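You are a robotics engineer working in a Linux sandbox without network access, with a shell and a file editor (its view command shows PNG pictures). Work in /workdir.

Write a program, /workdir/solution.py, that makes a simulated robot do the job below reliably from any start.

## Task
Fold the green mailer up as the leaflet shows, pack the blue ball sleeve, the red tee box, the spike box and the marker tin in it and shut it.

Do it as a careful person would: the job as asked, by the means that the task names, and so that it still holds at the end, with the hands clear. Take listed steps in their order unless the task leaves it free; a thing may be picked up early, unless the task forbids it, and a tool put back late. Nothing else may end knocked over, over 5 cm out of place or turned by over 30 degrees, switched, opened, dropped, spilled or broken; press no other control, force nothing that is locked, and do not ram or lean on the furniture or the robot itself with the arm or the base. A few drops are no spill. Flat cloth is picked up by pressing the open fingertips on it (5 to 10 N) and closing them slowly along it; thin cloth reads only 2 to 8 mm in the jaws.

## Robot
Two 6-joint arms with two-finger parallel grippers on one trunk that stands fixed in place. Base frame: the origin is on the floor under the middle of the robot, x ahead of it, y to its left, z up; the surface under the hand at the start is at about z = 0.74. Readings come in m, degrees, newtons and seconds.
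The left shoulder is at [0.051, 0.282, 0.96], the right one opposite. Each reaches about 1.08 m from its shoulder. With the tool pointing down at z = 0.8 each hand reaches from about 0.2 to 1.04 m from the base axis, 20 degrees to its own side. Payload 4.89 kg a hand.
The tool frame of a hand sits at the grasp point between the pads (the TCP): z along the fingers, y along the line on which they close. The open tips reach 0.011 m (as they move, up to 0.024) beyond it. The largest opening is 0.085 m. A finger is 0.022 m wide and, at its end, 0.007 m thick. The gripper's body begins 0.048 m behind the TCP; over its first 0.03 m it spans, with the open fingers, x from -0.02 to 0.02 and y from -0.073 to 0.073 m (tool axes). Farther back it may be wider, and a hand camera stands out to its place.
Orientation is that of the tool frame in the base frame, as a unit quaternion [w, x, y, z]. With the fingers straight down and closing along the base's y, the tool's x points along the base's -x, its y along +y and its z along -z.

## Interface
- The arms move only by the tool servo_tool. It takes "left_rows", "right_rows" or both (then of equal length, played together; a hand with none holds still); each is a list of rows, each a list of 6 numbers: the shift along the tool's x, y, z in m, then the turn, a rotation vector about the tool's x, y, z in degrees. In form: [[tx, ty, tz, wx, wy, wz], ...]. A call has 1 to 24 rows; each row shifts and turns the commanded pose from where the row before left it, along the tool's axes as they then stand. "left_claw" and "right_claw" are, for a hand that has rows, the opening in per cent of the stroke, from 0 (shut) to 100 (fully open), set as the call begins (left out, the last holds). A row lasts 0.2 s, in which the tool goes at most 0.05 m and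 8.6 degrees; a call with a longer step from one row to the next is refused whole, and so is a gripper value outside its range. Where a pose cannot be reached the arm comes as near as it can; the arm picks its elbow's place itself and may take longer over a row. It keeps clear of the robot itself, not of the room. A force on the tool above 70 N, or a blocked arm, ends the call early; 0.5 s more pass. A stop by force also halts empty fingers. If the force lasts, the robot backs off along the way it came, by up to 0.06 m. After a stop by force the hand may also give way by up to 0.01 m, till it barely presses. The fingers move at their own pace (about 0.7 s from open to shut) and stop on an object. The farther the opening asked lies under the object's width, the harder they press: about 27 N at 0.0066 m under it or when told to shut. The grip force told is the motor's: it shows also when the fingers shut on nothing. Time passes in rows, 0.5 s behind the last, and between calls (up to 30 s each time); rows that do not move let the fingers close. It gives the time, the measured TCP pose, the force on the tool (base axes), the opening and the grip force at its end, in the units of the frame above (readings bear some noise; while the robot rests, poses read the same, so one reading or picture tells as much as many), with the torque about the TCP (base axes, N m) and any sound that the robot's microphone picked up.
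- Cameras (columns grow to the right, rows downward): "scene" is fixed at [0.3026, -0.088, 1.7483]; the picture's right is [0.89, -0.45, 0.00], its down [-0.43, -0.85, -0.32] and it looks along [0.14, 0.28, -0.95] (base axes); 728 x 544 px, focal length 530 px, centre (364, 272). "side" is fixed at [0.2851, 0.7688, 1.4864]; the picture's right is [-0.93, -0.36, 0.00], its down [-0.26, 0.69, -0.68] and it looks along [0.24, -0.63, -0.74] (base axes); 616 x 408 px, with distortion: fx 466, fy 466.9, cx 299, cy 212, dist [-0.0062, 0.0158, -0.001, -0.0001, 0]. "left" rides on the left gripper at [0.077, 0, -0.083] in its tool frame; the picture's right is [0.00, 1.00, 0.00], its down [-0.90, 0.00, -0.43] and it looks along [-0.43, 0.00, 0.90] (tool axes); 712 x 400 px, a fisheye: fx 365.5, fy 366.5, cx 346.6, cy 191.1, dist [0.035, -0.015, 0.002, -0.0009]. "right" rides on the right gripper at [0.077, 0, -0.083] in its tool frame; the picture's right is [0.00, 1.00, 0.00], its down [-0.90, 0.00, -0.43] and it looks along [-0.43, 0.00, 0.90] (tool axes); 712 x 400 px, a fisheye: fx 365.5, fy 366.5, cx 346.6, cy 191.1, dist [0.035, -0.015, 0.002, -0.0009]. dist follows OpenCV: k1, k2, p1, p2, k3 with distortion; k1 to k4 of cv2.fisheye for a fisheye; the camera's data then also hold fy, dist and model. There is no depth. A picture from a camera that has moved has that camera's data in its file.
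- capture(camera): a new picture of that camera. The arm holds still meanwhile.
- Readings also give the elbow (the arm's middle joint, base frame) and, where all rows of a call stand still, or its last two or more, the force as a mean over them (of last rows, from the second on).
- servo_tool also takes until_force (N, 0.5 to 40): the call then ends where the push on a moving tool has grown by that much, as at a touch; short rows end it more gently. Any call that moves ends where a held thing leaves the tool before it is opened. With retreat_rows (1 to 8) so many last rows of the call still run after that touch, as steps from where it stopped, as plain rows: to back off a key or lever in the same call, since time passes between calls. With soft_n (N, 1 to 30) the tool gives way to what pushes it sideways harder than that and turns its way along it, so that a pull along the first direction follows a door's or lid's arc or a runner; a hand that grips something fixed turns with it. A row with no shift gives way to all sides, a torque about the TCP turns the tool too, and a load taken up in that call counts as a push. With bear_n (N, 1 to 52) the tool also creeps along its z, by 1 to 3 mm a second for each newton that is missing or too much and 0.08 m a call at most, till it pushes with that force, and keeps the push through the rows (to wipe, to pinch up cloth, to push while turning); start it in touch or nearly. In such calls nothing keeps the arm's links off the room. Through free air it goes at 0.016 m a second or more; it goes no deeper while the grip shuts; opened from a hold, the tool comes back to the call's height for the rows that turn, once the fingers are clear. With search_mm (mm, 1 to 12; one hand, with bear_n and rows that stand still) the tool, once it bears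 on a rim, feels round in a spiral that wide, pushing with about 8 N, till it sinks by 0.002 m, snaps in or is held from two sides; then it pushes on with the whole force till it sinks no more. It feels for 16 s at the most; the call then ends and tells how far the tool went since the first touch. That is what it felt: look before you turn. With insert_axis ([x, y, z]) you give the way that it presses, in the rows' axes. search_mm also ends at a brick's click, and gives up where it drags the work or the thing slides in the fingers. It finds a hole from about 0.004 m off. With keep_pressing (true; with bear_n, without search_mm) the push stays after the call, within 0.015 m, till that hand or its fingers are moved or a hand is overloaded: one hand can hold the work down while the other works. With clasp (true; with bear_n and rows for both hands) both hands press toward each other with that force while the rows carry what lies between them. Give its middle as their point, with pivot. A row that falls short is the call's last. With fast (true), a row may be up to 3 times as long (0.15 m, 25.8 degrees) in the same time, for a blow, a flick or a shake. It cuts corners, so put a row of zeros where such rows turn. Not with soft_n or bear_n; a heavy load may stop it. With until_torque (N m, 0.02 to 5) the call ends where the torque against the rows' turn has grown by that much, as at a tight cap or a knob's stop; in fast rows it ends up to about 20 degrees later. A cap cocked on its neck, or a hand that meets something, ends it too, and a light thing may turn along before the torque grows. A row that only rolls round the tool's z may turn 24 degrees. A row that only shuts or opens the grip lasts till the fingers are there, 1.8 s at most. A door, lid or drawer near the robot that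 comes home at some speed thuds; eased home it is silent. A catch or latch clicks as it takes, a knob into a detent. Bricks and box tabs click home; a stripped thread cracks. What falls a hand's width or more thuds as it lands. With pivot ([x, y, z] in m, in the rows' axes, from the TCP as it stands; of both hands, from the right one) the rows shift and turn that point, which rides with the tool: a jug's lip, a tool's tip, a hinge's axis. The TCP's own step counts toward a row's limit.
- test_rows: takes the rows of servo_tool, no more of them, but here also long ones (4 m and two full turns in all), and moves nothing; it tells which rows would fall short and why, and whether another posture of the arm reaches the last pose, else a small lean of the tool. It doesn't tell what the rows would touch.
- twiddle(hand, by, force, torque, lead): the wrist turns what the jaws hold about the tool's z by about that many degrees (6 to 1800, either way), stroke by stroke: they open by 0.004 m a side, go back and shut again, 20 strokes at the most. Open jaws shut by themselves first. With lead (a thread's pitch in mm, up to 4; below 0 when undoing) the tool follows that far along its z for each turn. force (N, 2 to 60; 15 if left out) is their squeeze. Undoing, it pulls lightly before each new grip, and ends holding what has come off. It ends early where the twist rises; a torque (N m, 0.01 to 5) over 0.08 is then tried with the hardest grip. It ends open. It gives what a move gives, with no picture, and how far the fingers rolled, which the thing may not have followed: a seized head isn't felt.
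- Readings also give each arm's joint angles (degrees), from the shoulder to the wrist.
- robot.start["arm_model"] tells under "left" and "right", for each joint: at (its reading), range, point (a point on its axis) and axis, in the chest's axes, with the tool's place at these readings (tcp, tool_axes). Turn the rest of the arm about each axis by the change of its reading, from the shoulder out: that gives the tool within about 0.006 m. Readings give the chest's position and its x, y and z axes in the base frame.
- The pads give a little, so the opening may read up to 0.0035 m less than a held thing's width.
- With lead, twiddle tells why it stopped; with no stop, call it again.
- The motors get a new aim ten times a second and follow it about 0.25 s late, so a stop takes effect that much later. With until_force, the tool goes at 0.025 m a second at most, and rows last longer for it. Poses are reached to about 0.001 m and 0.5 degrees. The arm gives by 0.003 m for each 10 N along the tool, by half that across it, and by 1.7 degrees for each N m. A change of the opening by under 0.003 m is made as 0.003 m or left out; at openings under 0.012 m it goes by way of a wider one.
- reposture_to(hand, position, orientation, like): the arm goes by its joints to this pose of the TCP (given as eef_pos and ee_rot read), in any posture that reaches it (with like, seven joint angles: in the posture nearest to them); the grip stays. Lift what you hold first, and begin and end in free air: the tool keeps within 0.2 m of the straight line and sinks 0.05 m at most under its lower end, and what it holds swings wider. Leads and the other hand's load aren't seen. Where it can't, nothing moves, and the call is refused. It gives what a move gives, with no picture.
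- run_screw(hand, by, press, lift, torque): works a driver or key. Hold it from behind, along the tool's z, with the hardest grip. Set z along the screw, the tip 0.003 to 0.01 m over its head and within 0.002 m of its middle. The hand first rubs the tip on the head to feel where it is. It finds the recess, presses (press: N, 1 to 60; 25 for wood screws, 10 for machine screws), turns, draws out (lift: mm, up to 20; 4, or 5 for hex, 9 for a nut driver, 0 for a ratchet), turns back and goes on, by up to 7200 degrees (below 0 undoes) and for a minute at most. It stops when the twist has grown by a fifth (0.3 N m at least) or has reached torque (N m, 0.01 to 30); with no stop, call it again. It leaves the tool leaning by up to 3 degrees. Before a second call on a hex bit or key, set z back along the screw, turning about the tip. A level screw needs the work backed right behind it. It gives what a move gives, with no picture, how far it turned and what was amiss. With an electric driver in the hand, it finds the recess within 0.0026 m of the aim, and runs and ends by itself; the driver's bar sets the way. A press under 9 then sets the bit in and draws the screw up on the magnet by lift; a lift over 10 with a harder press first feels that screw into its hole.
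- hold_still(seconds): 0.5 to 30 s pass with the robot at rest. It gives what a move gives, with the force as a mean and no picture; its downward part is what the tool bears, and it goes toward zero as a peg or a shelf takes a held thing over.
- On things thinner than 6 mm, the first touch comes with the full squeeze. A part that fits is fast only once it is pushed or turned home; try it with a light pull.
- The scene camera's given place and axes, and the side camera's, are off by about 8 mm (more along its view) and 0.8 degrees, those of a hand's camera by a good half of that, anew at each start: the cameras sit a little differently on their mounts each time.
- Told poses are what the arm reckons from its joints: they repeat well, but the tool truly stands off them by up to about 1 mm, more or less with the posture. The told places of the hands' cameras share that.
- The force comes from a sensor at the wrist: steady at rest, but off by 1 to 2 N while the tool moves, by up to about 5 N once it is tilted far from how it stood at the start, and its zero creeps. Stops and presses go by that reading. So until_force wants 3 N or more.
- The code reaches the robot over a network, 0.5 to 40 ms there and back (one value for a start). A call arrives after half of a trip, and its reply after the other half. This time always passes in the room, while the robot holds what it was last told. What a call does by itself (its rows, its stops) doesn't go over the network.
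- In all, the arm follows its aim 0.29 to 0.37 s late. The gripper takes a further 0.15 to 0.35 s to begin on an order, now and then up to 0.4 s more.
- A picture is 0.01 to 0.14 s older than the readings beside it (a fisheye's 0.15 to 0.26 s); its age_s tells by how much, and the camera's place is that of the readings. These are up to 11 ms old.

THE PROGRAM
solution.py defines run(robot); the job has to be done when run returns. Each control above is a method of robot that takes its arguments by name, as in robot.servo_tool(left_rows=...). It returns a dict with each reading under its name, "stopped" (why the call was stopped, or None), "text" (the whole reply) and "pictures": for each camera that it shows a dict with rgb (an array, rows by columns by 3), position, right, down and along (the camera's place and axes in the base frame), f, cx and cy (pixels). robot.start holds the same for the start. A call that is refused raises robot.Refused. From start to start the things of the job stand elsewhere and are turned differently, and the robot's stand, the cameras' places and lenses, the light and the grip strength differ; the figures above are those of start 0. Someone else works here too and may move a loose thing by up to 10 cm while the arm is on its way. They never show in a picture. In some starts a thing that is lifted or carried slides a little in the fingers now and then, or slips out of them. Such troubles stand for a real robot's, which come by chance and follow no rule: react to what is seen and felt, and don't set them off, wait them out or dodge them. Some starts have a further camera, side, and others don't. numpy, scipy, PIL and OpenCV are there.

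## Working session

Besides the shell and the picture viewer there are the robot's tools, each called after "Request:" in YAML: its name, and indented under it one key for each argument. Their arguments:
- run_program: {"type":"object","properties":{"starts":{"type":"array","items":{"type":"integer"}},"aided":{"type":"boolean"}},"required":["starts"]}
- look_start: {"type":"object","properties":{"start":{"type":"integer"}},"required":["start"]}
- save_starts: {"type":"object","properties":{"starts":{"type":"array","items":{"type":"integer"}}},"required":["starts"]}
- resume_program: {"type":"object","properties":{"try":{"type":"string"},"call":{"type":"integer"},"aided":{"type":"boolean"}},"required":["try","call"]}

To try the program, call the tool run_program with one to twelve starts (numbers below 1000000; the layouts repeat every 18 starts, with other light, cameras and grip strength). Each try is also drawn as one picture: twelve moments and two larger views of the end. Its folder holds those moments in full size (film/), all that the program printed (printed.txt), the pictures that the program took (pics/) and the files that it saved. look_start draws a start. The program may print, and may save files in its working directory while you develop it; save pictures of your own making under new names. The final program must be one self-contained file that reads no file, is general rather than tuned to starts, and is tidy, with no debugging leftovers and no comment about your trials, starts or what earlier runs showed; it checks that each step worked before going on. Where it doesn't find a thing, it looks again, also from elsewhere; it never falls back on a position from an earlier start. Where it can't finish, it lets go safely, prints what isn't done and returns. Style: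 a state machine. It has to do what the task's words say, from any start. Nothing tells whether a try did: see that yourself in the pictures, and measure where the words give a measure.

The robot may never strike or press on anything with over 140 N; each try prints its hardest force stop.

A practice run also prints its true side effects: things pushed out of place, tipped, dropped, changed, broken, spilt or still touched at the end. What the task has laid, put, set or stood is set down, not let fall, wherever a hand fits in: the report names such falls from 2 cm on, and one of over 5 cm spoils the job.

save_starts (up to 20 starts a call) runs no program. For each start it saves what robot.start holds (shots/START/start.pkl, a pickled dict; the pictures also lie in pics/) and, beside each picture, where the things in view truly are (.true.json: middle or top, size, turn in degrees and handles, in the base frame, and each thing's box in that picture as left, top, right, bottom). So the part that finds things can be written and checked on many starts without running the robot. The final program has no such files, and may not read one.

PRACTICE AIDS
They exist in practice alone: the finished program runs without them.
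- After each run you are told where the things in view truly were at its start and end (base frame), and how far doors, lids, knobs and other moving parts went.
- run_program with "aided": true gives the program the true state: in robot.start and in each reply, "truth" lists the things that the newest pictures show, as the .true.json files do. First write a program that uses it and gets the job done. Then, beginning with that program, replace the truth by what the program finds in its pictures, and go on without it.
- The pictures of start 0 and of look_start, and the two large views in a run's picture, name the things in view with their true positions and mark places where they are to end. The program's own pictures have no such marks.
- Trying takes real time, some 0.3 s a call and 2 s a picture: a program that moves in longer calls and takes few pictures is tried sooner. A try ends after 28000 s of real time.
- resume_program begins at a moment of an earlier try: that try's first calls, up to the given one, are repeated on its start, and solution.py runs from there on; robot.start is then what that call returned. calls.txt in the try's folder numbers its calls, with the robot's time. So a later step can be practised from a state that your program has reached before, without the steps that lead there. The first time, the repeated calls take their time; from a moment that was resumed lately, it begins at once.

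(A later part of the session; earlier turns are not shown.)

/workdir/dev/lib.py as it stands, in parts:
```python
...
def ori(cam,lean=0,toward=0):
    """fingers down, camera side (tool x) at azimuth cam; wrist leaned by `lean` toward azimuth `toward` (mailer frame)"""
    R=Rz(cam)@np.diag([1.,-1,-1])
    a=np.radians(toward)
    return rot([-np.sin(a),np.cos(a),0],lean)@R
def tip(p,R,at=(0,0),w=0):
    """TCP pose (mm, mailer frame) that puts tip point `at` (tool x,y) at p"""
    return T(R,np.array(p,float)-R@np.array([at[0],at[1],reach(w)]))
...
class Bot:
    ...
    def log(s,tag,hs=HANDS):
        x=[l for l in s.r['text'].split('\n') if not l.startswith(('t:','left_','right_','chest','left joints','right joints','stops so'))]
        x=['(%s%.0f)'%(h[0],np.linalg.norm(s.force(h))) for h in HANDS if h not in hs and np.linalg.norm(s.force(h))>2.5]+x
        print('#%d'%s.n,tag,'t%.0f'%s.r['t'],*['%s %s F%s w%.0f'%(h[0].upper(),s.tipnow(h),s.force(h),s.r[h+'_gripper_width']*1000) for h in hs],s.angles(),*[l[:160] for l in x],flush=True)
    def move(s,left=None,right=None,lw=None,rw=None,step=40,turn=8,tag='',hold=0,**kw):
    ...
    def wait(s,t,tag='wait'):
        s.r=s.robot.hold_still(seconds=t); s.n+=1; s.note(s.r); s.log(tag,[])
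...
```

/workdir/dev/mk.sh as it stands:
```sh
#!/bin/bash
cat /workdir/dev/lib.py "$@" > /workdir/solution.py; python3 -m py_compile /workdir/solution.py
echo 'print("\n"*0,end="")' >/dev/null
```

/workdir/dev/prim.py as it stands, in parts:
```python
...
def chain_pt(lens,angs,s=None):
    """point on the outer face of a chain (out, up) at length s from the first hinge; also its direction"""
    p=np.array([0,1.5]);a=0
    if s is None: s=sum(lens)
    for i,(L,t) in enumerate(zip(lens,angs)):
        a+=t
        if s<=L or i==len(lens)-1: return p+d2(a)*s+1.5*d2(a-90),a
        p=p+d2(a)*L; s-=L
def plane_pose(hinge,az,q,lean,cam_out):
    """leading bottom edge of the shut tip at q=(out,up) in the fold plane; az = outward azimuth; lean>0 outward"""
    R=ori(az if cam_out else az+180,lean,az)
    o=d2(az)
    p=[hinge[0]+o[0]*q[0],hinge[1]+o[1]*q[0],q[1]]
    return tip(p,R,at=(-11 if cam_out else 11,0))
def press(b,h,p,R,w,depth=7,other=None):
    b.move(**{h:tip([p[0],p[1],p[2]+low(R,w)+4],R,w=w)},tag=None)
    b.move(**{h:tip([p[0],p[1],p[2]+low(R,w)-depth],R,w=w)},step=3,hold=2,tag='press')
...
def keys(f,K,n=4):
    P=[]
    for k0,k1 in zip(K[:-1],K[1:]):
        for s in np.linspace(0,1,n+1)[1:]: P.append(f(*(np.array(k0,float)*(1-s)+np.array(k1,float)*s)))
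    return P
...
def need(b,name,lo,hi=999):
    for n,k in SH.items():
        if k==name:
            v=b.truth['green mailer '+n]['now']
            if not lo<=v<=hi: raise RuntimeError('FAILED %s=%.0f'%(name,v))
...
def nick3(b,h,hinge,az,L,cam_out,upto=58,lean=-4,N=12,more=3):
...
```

View /workdir/v/leaf.png

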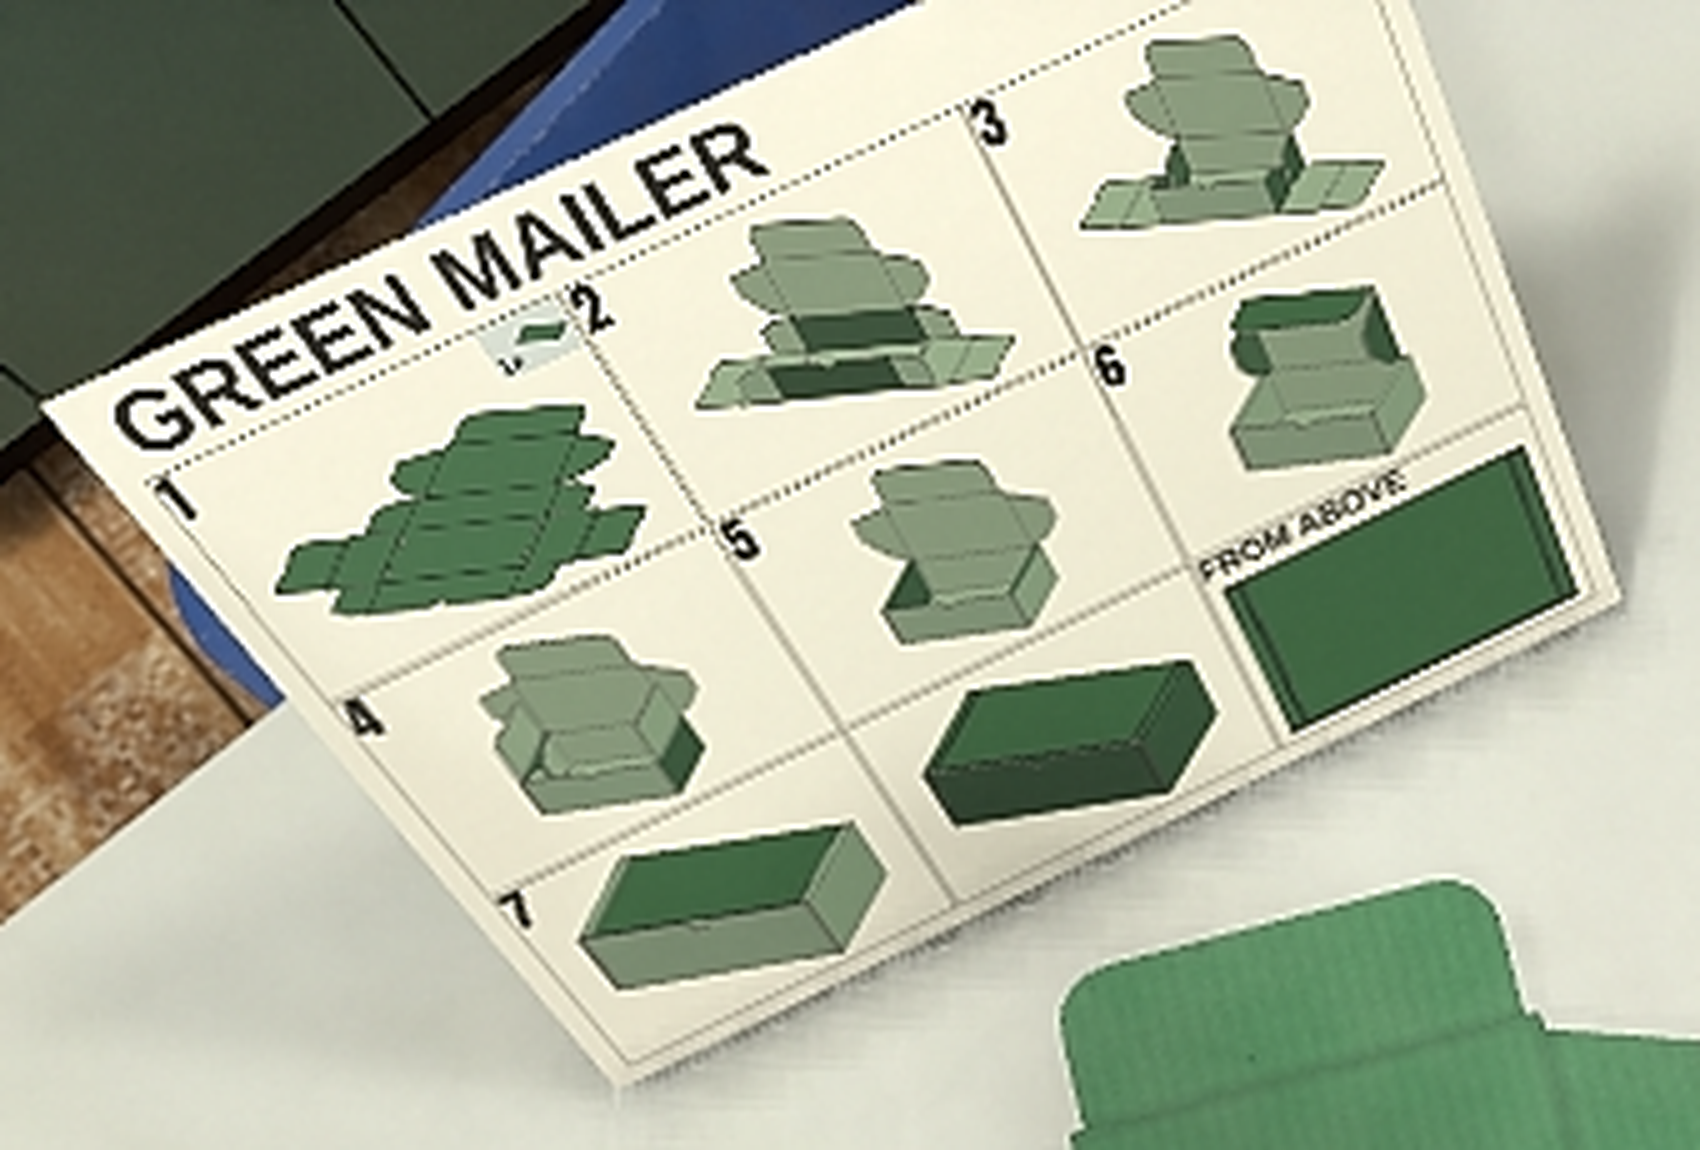

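```bash
cd /workdir; python3 -c "
from PIL import Image
ims=[Image.open('runs/028_start4/pics/%s.png'%n) for n in ('135_side','150_side','153_side')]
W=Image.new('RGB',(1500,600))
for i,im in enumerate(ims):
    W.paste(im.crop((200,100,400,340)).resize((500,600),Image.LANCZOS),(i*500,0))
W.save('v/a.png')
"; cat runs/028_start4/calls.txt | tail -45 | cut -c1-200; cat shots/4/pics/000_scene.true.json | head -c 5000
```

```text
77 219.8 s servo_tool
78 221.6 s servo_tool
79 225.5 s servo_tool
80 228.1 s servo_tool
81 230.7 s servo_tool
82 230.7 s capture
83 232.0 s servo_tool
84 233.8 s servo_tool
85 235.0 s servo_tool
86 237.1 s servo_tool
87 238.3 s servo_tool
88 239.3 s servo_tool
89 240.6 s servo_tool
90 241.6 s servo_tool
91 242.7 s servo_tool
92 245.3 s servo_tool
93 246.9 s servo_tool
94 248.0 s servo_tool
95 251.4 s servo_tool
96 256.5 s servo_tool
97 258.4 s servo_tool
98 259.9 s servo_tool
99 261.3 s servo_tool
100 262.8 s servo_tool
101 264.2 s servo_tool
102 265.6 s servo_tool
103 267.1 s servo_tool
104 267.1 s capture
105 270.6 s hold_still
106 273.1 s servo_tool
107 274.1 s servo_tool
108 277.5 s servo_tool
109 278.9 s servo_tool
110 280.4 s servo_tool
111 281.8 s servo_tool
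112 283.3 s servo_tool
113 284.7 s servo_tool
114 285.7 s servo_tool
115 287.4 s servo_tool
116 288.8 s servo_tool
117 288.8 s capture
118 291.1 s servo_tool
119 292.1 s servo_tool
120 292.1 s capture
121 292.2 s capture
{"time_s": 0.0, "things": [{"name": "green mailer", "centre": [0.429, 0.252, 0.741], "size": [0.201, 0.113, 0.003], "yaw": -90.0, "tilt": 0, "foot_top_z": [0.74, 0.743], "box": [237, 300, 342, 408]}, {"name": "blue ball sleeve", "centre": [0.549, -0.045, 0.772], "size": [0.135, 0.046, 0.046], "yaw": -19.0, "tilt": 0, "foot_top_z": [0.749, 0.795], "box": [376, 178, 413, 259]}, {"name": "green mailer inside", "top": [0.433, 0.252, 0.743], "size": [0.157, 0.086], "yaw": -90.0}, {"name": "red tee box", "centre": [0.524, -0.119, 0.76], "size": [0.082, 0.04, 0.022], "yaw": -19.0, "tilt": 0, "foot_top_z": [0.749, 0.771], "box": [421, 190, 451, 238]}, {"name": "spike box", "centre": [0.457, -0.178, 0.762], "size": [0.056, 0.04, 0.026], "yaw": -19.0, "tilt": 0, "foot_top_z": [0.749, 0.775], "box": [467, 214, 496, 249]}, {"name": "marker tin", "centre": [0.543, -0.207, 0.759], "size": [0.048, 0.048, 0.02], "yaw": -19.0, "tilt": 0, "foot_top_z": [0.749, 0.769], "box": [459, 170, 487, 198]}, {"name": "prize goods board", "centre": [0.524, -0.119, 0.744], "size": [0.16, 0.22, 0.009], "yaw": -19.0, "tilt": 0, "foot_top_z": [0.74, 0.749], "box": [370, 166, 501, 267]}, {"name": "green mailer back wall", "centre": [0.519, 0.252, 0.741], "moves": "turns", "axis": [0.0, -1.0, 0.0], "pivot": [0.486, 0.252, 0.741], "now": -0.0, "shut_open": [90.0, 0.0], "box": [250, 269, 312, 321]}, {"name": "green mailer right back ear", "centre": [0.518, 0.13, 0.741], "handles": [[0.514, 0.11, 0.741]], "moves": "turns", "axis": [-1.0, 0.0, 0.0], "pivot": [0.52, 0.155, 0.741], "now": 0.0, "shut_open":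 [90.0, 0.0], "box": [297, 264, 336, 299]}, {"name": "green mailer lid", "centre": [0.608, 0.253, 0.741], "moves": "turns", "axis": [0.0, -1.0, 0.0], "pivot": [0.553, 0.253, 0.741], "now": -0.0, "shut_open": [90.0, 0.0], "box": [247, 219, 292, 292]}, {"name": "green mailer right lid wing", "centre": [0.608, 0.138, 0.741], "handles": [[0.619, 0.113, 0.741]], "moves": "turns", "axis": [-1.0, 0.0, 0.0], "pivot": [0.606, 0.163, 0.741], "now": 0.0, "shut_open": [90.0, 0.0], "box": [268, 218, 309, 269]}, {"name": "green mailer right outer wall", "centre": [0.43, 0.118, 0.741], "moves": "turns", "axis": [-1.0, 0.0, 0.0], "pivot": [0.429, 0.151, 0.741], "now": -0.0, "shut_open": [90.0, 0.0], "box": [314, 283, 376, 355]}, {"name": "green mailer right wall top", "centre": [0.43, 0.081, 0.741], "moves": "turns", "axis": [-1.0, 0.0, 0.0], "pivot": [0.43, 0.084, 0.741], "now": 0.0, "shut_open": [90.0, 0.0], "box": [348, 283, 377, 337]}, {"name": "green mailer left back ear", "centre": [0.517, 0.375, 0.741], "handles": [[0.513, 0.394, 0.741]], "moves": "turns", "axis": [1.0, 0.0, 0.0], "pivot": [0.519, 0.35, 0.741], "now": 0.0, "shut_open": [90.0, 0.0]}, {"name": "green mailer tuck flap", "centre": [0.692, 0.253, 0.741], "handles": [[0.714, 0.253, 0.741]], "moves": "turns", "axis": [0.0, -1.0, 0.0], "pivot": [0.662, 0.253, 0.741], "now": -0.0, "shut_open": [90.0, 0.0], "box": [224, 196, 264, 229]}, {"name": "green mailer right inner wall", "centre": [0.43, 0.044, 0.741], "handles": [[0.43, 0.019, 0.741]], "moves": "turns", "axis": [-1.0, 0.0, 0.0], "pivot": [0.43, 0.077, 0.741], "now": 0.0, "shut_open": [90.0, 0.0], "box": [351, 268, 408, 335]}]}
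```

View /workdir/v/a.png

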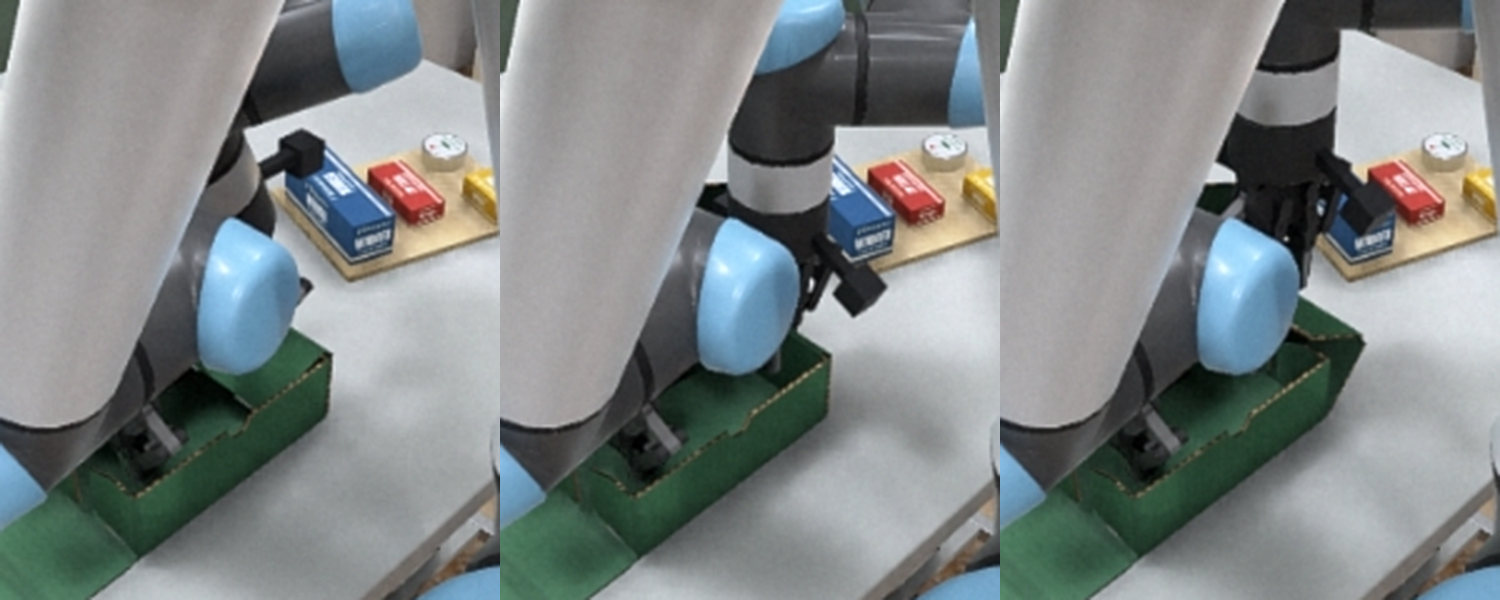

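```bash
cd /workdir/dev; cat > e15.py <<'E'
def run(robot):
    b=Bot(robot); t0=time.time()
    S=int(os.getcwd().split('start')[-1]); th={4:160,22:168,40:176}[S]
    print('real',time.strftime('%T'))
    H=(28,-56.5)
    b.move(right=plane_pose(H,-90,[74,60],-4,True),left=tip([15,22,60],ori(135,35,135)),lw=0,rw=0,step=49,tag='go')
    press(b,'left',[15,22,3],ori(135,35,135),0,12)
    nick3(b,'right',H,-90,65,True); need(b,'F',15)
    def FP(a,s,lean): return plane_pose(H,-90,chain_pt([65],[a],s)[0],lean,True)
    def FE(a,drop): return plane_pose(H,-90,chain_pt([65],[a],65)[0]-[0,drop],0,True)
    b.move(right=[plane_pose(H,-90,[68,12],0,True)],tag='re')
    b.move(right=keys(FE,[(25,16),(90,14)],5)+keys(FP,[(90,51,0),(th,53,0)],7),hold=2,tag='F'); b.wait(5); b.log('x')
    b.move(right=keys(FP,[(th,53,0),(76,56,5)],7),tag='back')
    b.wait(2); b.last={}; b.log('end')
    print('real',time.strftime('%T'))
E
./mk.sh model.py prim.py e15.py
```

```text
(no output)
```

Request:
run_program:
  starts: [4,22,40]
  aided: true

```text
start 4: the program ran to its end; ended at 39 s after 21 calls; force stops 0; side effects: prize box is still touched; picture: runs/029_start4/film.png
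truly, at the start (base frame, m): green mailer middle [0.429, 0.252, 0.741], turned -90.0 degrees; blue ball sleeve middle [0.549, -0.045, 0.772], turned -19.0 degrees; green mailer inside top [0.433, 0.252, 0.743], turned -90.0 degrees; red tee box middle [0.524, -0.119, 0.76], turned -19.0 degrees; spike box middle [0.457, -0.178, 0.762], turned -19.0 degrees; marker tin middle [0.543, -0.207, 0.759], turned -19.0 degrees; prize goods board middle [0.524, -0.119, 0.744], turned -19.0 degrees; green mailer back wall middle [0.519, 0.252, 0.741], turned to -0.0 degrees (shut 90.0, open 0.0); green mailer right back ear middle [0.518, 0.13, 0.741], turned to 0.0 degrees (shut 90.0, open 0.0); green mailer lid middle [0.608, 0.253, 0.741], turned to -0.0 degrees (shut 90.0, open 0.0); green mailer right lid wing middle [0.608, 0.138, 0.741], turned to 0.0 degrees (shut 90.0, open 0.0); green mailer right outer wall middle [0.43, 0.118, 0.741], turned to -0.0 degrees (shut 90.0, open 0.0); green mailer right wall top middle [0.43, 0.081, 0.741], turned to 0.0 degrees (shut 90.0, open 0.0); green mailer left back ear middle [0.517, 0.375, 0.741], turned to 0.0 degrees (shut 90.0, open 0.0); green mailer tuck flap middle [0.692, 0.253, 0.741], turned to -0.0 degrees (shut 90.0, open 0.0); green mailer right inner wall middle [0.43, 0.044, 0.741], turned to 0.0 degrees (shut 90.0, open 0.0)
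truly, at the end (base frame, m): green mailer middle [0.431, 0.252, 0.741], turned -90.0 degrees; blue ball sleeve middle [0.549, -0.045, 0.772], turned -19.0 degrees; green mailer inside top [0.435, 0.252, 0.743], turned -90.0 degrees; red tee box middle [0.524, -0.119, 0.76], turned -19.0 degrees; spike box middle [0.457, -0.178, 0.762], turned -19.0 degrees; marker tin middle [0.543, -0.207, 0.759], turned -19.0 degrees; green mailer front wall middle [0.374, 0.252, 0.775], turned to 89.6 degrees (shut 90.0, open 0.0); green mailer back wall middle [0.521, 0.253, 0.741], turned to 0.0 degrees (shut 90.0, open 0.0); green mailer right front ear middle [0.363, 0.132, 0.774], turned to -28.8 degrees (shut 90.0, open 0.0); green mailer right back ear middle [0.521, 0.13, 0.742], turned to 0.0 degrees (shut 90.0, open 0.0); green mailer right outer wall middle [0.432, 0.118, 0.742], turned to 0.0 degrees (shut 90.0, open 0.0); green mailer left back ear middle [0.519, 0.375, 0.742], turned to 0.0 degrees (shut 90.0, open 0.0); green mailer left outer wall middle [0.43, 0.387, 0.742], turned to 0.0 degrees (shut 90.0, open 0.0); green mailer lid middle [0.61, 0.253, 0.742], turned to -0.0 degrees (shut 90.0, open 0.0); green mailer left front ear middle [0.362, 0.371, 0.774], turned to -28.8 degrees (shut 90.0, open 0.0); green mailer right wall top middle [0.432, 0.081, 0.742], turned to -0.0 degrees (shut 90.0, open 0.0)
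truly, parts that move: green mailer back wall turns from 90 (shut) to 0 (open) degrees: -0 at the start, -0 to -0 on the way, 0 at the end; green mailer right back ear turns from 90 (shut) to 0 (open) degrees: 0 at the start, 0 to 0 on the way, 0 at the end; green mailer lid turns from 90 (shut) to 0 (open) degrees: -0 at the start, -0 to -0 on the way, -0 at the end; green mailer right lid wing turns from 90 (shut) to 0 (open) degrees: 0 at the start, 0 to 0 on the way, 0 at the end; green mailer right outer wall turns from 90 (shut) to 0 (open) degrees: -0 at the start, -0 to -0 on the way, 0 at the end; green mailer right wall top turns from 90 (shut) to 0 (open) degrees: 0 at the start, 0 to 0 on the way, -0 at the end; green mailer left back ear turns from 90 (shut) to 0 (open) degrees: 0 at the start, 0 to 0 on the way, 0 at the end; green mailer tuck flap turns from 90 (shut) to 0 (open) degrees: -0 at the start, -0 to -0 on the way, -0 at the end
real 22:51:45
#1 go t4 L [14.7 22.  60. ] F[1.  2.  0.7] w0 R [  27.4 -141.8   60.4] F[0.2 0.3 0.2] w0 | 0 0 1 y-0 t0
#3 press t8 L [15.1 22.4  8.7] F[ 1.5 -5.4 37.1] w0 | 0 0 1 y-0 t0
#6 edge t11 R [  28.1 -133.7    1.1] F[-0.1 -7.2  2.4] w0 | 0 0 1 y-0 t0 (l37)
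#7 edge+ t12 R [  28.1 -132.7    0.7] F[ 1.  -9.5  3.9] w0 | 0 1 1 y-0 t0 (l36)
#8 lift t14 R [  27.6 -119.6   32.4] F[-0.2 -0.6 -0.2] w0 F=6 | 0 2 1 y-0 t0 (l37)
#9 again t15 R [  28.  -141.6   35.7] F[ 0.6  0.5 -0.5] w0 | 0 2 1 y-0 t0 (l36)
#11 edge t18 R [  27.6 -132.2    0.9] F[ 1.3 -3.3  2.5] w0 | 0 2 1 y-0 t0 (l36)
#12 edge+ t18 R [  27.6 -132.     1. ] F[ 0.6 -9.   1.5] w0 | 0 2 1 y-0 t0 (l36)
#13 edge+ t20 R [  27.6 -131.9    1. ] F[ -0.4 -11.2   1.1] w0 | 0 2 1 y-0 t0 (l36)
#14 lift t22 R [  27.7 -121.1   32.1] F[ 1.5 -9.1  0.7] w0 F=34 | 0 2 1 y-0 t0 (l36)
#15 lift t24 R [ 27.6 -97.8  53.9] F[-0.1 -4.5  0.5] w0 F=62 | 0 2 1 y-0 t0 (l36)
#16 free t25 R [  27.2 -142.    60. ] F[-0.1  0.3  0.1] w0 F=27 | 0 2 1 y-0 t0 (l36)
#17 re t26 R [  27.5 -135.3   12.4] F[-0.3  0.4  0.2] w0 | 0 2 1 y-0 t0 (l37)
#18 F t29 R [ 27.2 -20.7  28.5] F[  3.9 -10.5  15.4] w0 F=150 eFL=-35 eFR=-35 | 0 2 1 y-0 t0 (l35)
#19 wait t35 F=154 eFL=-56 eFR=-56 | 0 2 1 y-0 t0 (l36) (r8)
#19 x t35 L [14.7 24.1  8.6] F[ 0.7  1.  35.7] w0 R [ 27.  -18.3  24.8] F[ 0.5 -2.9  7.1] w0 | 0 2 1 y-0 t0
#20 back t37 R [ 27.8 -82.1  54.4] F[0.3 1.1 0. ] w0 F=90 eFL=-29 eFR=-29 | 0 2 1 y-0 t0 (l37)
#21 wait t39 | 0 2 1 y-0 t0 (l36)
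#21 end t39 L [14.7 24.1  8.5] F[ 1.4  0.9 35.9] w0 R [ 27.8 -82.1  54.4] F[0.1 0.9 0.2] w0 F=90 eFL=-29 eFR=-29 | 0 2 1 y-0 t0
real 22:53:06

start 22: the program crashed; ended at 32 s after 22 calls; force stops 0; side effects: prize box is still touched; picture: runs/029_start22/film.png
truly, at the start (base frame, m): green mailer middle [0.429, 0.252, 0.741], turned -90.0 degrees; blue ball sleeve middle [0.549, -0.045, 0.772], turned -19.0 degrees; green mailer inside top [0.433, 0.252, 0.743], turned -90.0 degrees; red tee box middle [0.524, -0.119, 0.76], turned -19.0 degrees; spike box middle [0.457, -0.178, 0.762], turned -19.0 degrees; marker tin middle [0.543, -0.207, 0.759], turned -19.0 degrees; prize goods board middle [0.524, -0.119, 0.744], turned -19.0 degrees; green mailer lid middle [0.608, 0.253, 0.741], turned to -0.0 degrees (shut 90.0, open 0.0); green mailer tuck flap middle [0.692, 0.253, 0.741], turned to -0.0 degrees (shut 90.0, open 0.0); green mailer left lid wing middle [0.607, 0.367, 0.741], turned to 0.0 degrees (shut 90.0, open 0.0); mailer leaflet middle [0.863, 0.317, 0.873], turned -69.0 degrees; green mailer back wall middle [0.519, 0.252, 0.741], turned to -0.0 degrees (shut 90.0, open 0.0); green mailer right lid wing middle [0.608, 0.138, 0.741], turned to 0.0 degrees (shut 90.0, open 0.0); green mailer left back ear middle [0.517, 0.375, 0.741], turned to 0.0 degrees (shut 90.0, open 0.0); green mailer right back ear middle [0.518, 0.13, 0.741], turned to 0.0 degrees (shut 90.0, open 0.0); green mailer left outer wall middle [0.429, 0.387, 0.741], turned to -0.0 degrees (shut 90.0, open 0.0)
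truly, at the end (base frame, m): green mailer middle [0.432, 0.252, 0.741], turned -89.0 degrees; blue ball sleeve middle [0.549, -0.045, 0.772], turned -19.0 degrees; green mailer inside top [0.436, 0.252, 0.743], turned -89.0 degrees; red tee box middle [0.524, -0.119, 0.76], turned -19.0 degrees; spike box middle [0.457, -0.178, 0.762], turned -19.0 degrees; marker tin middle [0.543, -0.207, 0.759], turned -19.0 degrees; green mailer back wall middle [0.522, 0.253, 0.741], turned to 0.0 degrees (shut 90.0, open 0.0); green mailer front wall middle [0.342, 0.251, 0.742], turned to 0.0 degrees (shut 90.0, open 0.0); green mailer right back ear middle [0.522, 0.131, 0.742], turned to 0.0 degrees (shut 90.0, open 0.0); green mailer right outer wall middle [0.434, 0.117, 0.742], turned to 0.0 degrees (shut 90.0, open 0.0); green mailer right front ear middle [0.345, 0.128, 0.742], turned to 0.0 degrees (shut 90.0, open 0.0); green mailer left back ear middle [0.519, 0.376, 0.742], turned to 0.0 degrees (shut 90.0, open 0.0); green mailer left outer wall middle [0.43, 0.386, 0.741], turned to 0.0 degrees (shut 90.0, open 0.0); green mailer lid middle [0.61, 0.254, 0.742], turned to -0.0 degrees (shut 90.0, open 0.0); green mailer right wall top middle [0.434, 0.081, 0.742], turned to -0.0 degrees (shut 90.0, open 0.0); green mailer left front ear middle [0.342, 0.373, 0.742], turned to 0.0 degrees (shut 90.0, open 0.0)
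truly, parts that move: green mailer lid turns from 90 (shut) to 0 (open) degrees: -0 at the start, -0 to -0 on the way, -0 at the end; green mailer tuck flap turns from 90 (shut) to 0 (open) degrees: -0 at the start, -0 to -0 on the way, -0 at the end; green mailer left lid wing turns from 90 (shut) to 0 (open) degrees: 0 at the start, 0 to 0 on the way, 0 at the end; green mailer back wall turns from 90 (shut) to 0 (open) degrees: -0 at the start, -0 to -0 on the way, 0 at the end; green mailer right lid wing turns from 90 (shut) to 0 (open) degrees: 0 at the start, 0 to 0 on the way, 0 at the end; green mailer left back ear turns from 90 (shut) to 0 (open) degrees: 0 at the start, 0 to 0 on the way, 0 at the end; green mailer right back ear turns from 90 (shut) to 0 (open) degrees: 0 at the start, 0 to 0 on the way, 0 at the end; green mailer left outer wall turns from 90 (shut) to 0 (open) degrees: -0 at the start, -0 to -0 on the way, 0 at the end
real 22:51:45
#1 go t4 L [14.9 22.3 59.9] F[-0.2 -0.8 -0.5] w0 R [  28.3 -141.1   59.8] F[-1.3 -0.1  0. ] w0 | 0 0 1 y-0 t0
#3 press t8 L [15.1 22.   8.8] F[ 0.8 -7.5 37. ] w0 | 0 0 1 y-0 t0
#6 edge t11 R [  28.7 -134.3    0.5] F[-0.4 -7.6  1.6] w0 | 0 0 1 y-0 t0 (l37)
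#7 edge+ t12 R [  28.7 -133.4    0.5] F[-0.3 -9.2  1.8] w0 | 0 1 1 y-0 t0 (l36)
#8 lift t14 R [  29.1 -119.8   31.8] F[-0.3 -0.7  0.3] w0 | 0 2 1 y-0 t0 (l36)
#9 again t15 R [  29.2 -141.8   35.2] F[-0.4  0.   0.1] w0 | 0 2 1 y-0 t0 (l35)
#11 edge t17 R [  28.5 -132.6    0.4] F[-1.3 -3.9  0.5] w0 | 0 2 1 y-0 t0 (l36)
#12 edge+ t18 R [  28.5 -132.5    0.5] F[ -0.1 -10.7   1.7] w0 | 0 2 1 y-0 t0 (l35)
#13 lift t21 R [  28.  -118.8   32.5] F[-0.1 -0.3  0.6] w0 | 0 2 1 y1 t0 (l35)
#14 again t22 R [  28.6 -141.6   35.8] F[-0.4  0.3  0. ] w0 | 0 2 1 y1 t0 (l35)
#16 edge t24 R [  28.4 -132.     0.6] F[-1.3 -3.3  0.4] w0 | 0 2 1 y1 t0 (l35)
#17 edge+ t25 R [  28.4 -131.9    0.7] F[-1.7 -8.9  0.8] w0 | 0 2 1 y1 t0 (l35)
#18 edge+ t26 R [  28.4 -131.8    0.7] F[  0.2 -11.3   1.8] w0 | 0 2 1 y1 t0 (l35)
#19 lift t29 R [  28.5 -117.8   32.2] F[ 0.3 -0.4  0.2] w0 | 0 3 1 y1 t0 (l35)
#20 again t29 R [  28.4 -141.2   35.7] F[-0.3  0.1  0.5] w0 | 0 3 1 y1 t0 (l34)
#21 lift t31 R [ 28.3 -97.2  54.2] F[-0.6 -0.3  0.3] w0 | 0 3 1 y1 t0 (l35)
#22 free t32 R [  28.6 -142.4   60.6] F[-0.9  0.2  0.3] w0 | 0 3 1 y1 t0 (l35)
Traceback (most recent call last):
  File "solution.py", line 305, in run
    nick3(b,'right',H,-90,65,True); need(b,'F',15)
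                                    ~~~~^^^^^^^^^^
  File "solution.py", line 263, in need
    if not lo<=v<=hi: raise RuntimeError('FAILED %s=%.0f'%(name,v))
                      ^^^^^^^^^^^^^^^^^^^^^^^^^^^^^^^^^^^^^^^^^^^^^
RuntimeError: FAILED F=0

start 40: the program crashed; ended at 32 s after 21 calls; force stops 0; side effects: prize box is still touched; picture: runs/029_start40/film.png
truly, at the start (base frame, m): green mailer middle [0.429, 0.252, 0.741], turned -90.0 degrees; blue ball sleeve middle [0.549, -0.045, 0.772], turned -19.0 degrees; green mailer inside top [0.433, 0.252, 0.743], turned -90.0 degrees; red tee box middle [0.524, -0.119, 0.76], turned -19.0 degrees; spike box middle [0.457, -0.178, 0.762], turned -19.0 degrees; marker tin middle [0.543, -0.207, 0.759], turned -19.0 degrees; prize goods board middle [0.524, -0.119, 0.744], turned -19.0 degrees; mailer leaflet middle [0.863, 0.317, 0.873], turned -69.0 degrees; green mailer tuck flap middle [0.692, 0.253, 0.741], turned to -0.0 degrees (shut 90.0, open 0.0); green mailer lid middle [0.608, 0.253, 0.741], turned to -0.0 degrees (shut 90.0, open 0.0); green mailer left lid wing middle [0.607, 0.367, 0.741], turned to 0.0 degrees (shut 90.0, open 0.0); green mailer right lid wing middle [0.608, 0.138, 0.741], turned to 0.0 degrees (shut 90.0, open 0.0); green mailer back wall middle [0.519, 0.252, 0.741], turned to -0.0 degrees (shut 90.0, open 0.0); green mailer left back ear middle [0.517, 0.375, 0.741], turned to 0.0 degrees (shut 90.0, open 0.0); green mailer right inner wall middle [0.43, 0.044, 0.741], turned to 0.0 degrees (shut 90.0, open 0.0); green mailer right back ear middle [0.518, 0.13, 0.741], turned to 0.0 degrees (shut 90.0, open 0.0)
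truly, at the end (base frame, m): green mailer middle [0.43, 0.252, 0.741], turned -90.0 degrees; blue ball sleeve middle [0.549, -0.045, 0.772], turned -19.0 degrees; green mailer inside top [0.434, 0.252, 0.743], turned -90.0 degrees; red tee box middle [0.524, -0.119, 0.76], turned -19.0 degrees; spike box middle [0.457, -0.178, 0.762], turned -19.0 degrees; marker tin middle [0.543, -0.207, 0.759], turned -19.0 degrees; green mailer back wall middle [0.52, 0.253, 0.741], turned to 0.0 degrees (shut 90.0, open 0.0); green mailer front wall middle [0.341, 0.252, 0.741], turned to -0.0 degrees (shut 90.0, open 0.0); green mailer right back ear middle [0.52, 0.13, 0.742], turned to 0.0 degrees (shut 90.0, open 0.0); green mailer right outer wall middle [0.431, 0.118, 0.742], turned to 0.0 degrees (shut 90.0, open 0.0); green mailer right front ear middle [0.343, 0.129, 0.742], turned to 0.0 degrees (shut 90.0, open 0.0); green mailer left back ear middle [0.518, 0.375, 0.742], turned to 0.0 degrees (shut 90.0, open 0.0); green mailer left outer wall middle [0.429, 0.387, 0.741], turned to 0.0 degrees (shut 90.0, open 0.0); green mailer lid middle [0.609, 0.253, 0.742], turned to -0.0 degrees (shut 90.0, open 0.0); green mailer right wall top middle [0.431, 0.081, 0.742], turned to -0.0 degrees (shut 90.0, open 0.0); green mailer left front ear middle [0.341, 0.374, 0.742], turned to 0.0 degrees (shut 90.0, open 0.0)
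truly, parts that move: green mailer tuck flap turns from 90 (shut) to 0 (open) degrees: -0 at the start, -0 to -0 on the way, -0 at the end; green mailer lid turns from 90 (shut) to 0 (open) degrees: -0 at the start, -0 to -0 on the way, -0 at the end; green mailer left lid wing turns from 90 (shut) to 0 (open) degrees: 0 at the start, 0 to 0 on the way, 0 at the end; green mailer right lid wing turns from 90 (shut) to 0 (open) degrees: 0 at the start, 0 to 0 on the way, 0 at the end; green mailer back wall turns from 90 (shut) to 0 (open) degrees: -0 at the start, -0 to -0 on the way, 0 at the end; green mailer left back ear turns from 90 (shut) to 0 (open) degrees: 0 at the start, 0 to 0 on the way, 0 at the end; green mailer right inner wall turns from 90 (shut) to 0 (open) degrees: 0 at the start, 0 to 0 on the way, 0 at the end; green mailer right back ear turns from 90 (shut) to 0 (open) degrees: 0 at the start, 0 to 0 on the way, 0 at the end
real 22:51:47
#1 go t4 L [14.7 22.1 59.7] F[ 1.9 -1.4  0.2] w0 R [  27.3 -141.8   60.8] F[-0.2  0.   0.3] w0 | 0 0 1 y-0 t0
#3 press t8 L [14.5 23.   8.7] F[ 3.7 -6.  36.3] w0 | 0 0 1 y-0 t0
#6 edge t11 R [  28.3 -133.9    1.3] F[-1.2 -6.8  0.5] w0 | 0 0 1 y-0 t0 (l37)
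#7 edge+ t12 R [  28.3 -133.8    1.3] F[ 1.9 -9.5  1.5] w0 | 0 0 1 y-0 t0 (l36)
#8 lift t15 R [  28.3 -120.6   33. ] F[-0.4  0.   0. ] w0 | 0 1 1 y-0 t0 (l36)
#9 again t16 R [  28.  -141.8   36.6] F[-0.3  0.2 -0.3] w0 | 0 1 1 y-0 t0 (l36)
#11 edge t18 R [  28.  -133.2    1.2] F[ 0.1 -5.4  0.5] w0 | 0 1 1 y-0 t0 (l36)
#12 edge+ t19 R [  28.1 -133.     1.2] F[-1.  -9.6  0.9] w0 | 0 1 1 y-0 t0 (l36)
#13 lift t22 R [  27.9 -119.6   32.6] F[-0.  -0.4  0.1] w0 | 0 1 1 y-0 t0 (l36)
#14 again t23 R [  27.9 -141.8   36.1] F[-0.3  0.2 -0.3] w0 | 0 1 1 y-0 t0 (l36)
#16 edge t25 R [  28.1 -133.     1.2] F[-1.4 -5.   0.2] w0 | 0 1 1 y-0 t0 (l35)
#17 edge+ t26 R [  28.1 -132.8    1.1] F[-0.8 -9.8  2.5] w0 | 0 1 1 y-0 t0 (l36)
#18 lift t29 R [  28.3 -119.8   32.5] F[-0.2 -0.1 -0.2] w0 | 0 1 1 y-0 t0 (l36)
#19 again t30 R [  27.9 -141.8   36.3] F[-0.2 -0.1 -0.1] w0 | 0 1 1 y-0 t0 (l35)
#20 lift t31 R [ 28.3 -98.4  54.6] F[ 0.2 -0.  -0.2] w0 | 0 1 1 y-0 t0 (l36)
#21 free t32 R [  27.7 -142.9   60.3] F[-0.4  0.5 -0.1] w0 | 0 1 1 y-0 t0 (l36)
Traceback (most recent call last):
  File "solution.py", line 305, in run
    nick3(b,'right',H,-90,65,True); need(b,'F',15)
                                    ~~~~^^^^^^^^^^
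  File "solution.py", line 263, in need
    if not lo<=v<=hi: raise RuntimeError('FAILED %s=%.0f'%(name,v))
                      ^^^^^^^^^^^^^^^^^^^^^^^^^^^^^^^^^^^^^^^^^^^^^
RuntimeError: FAILED F=-0
```

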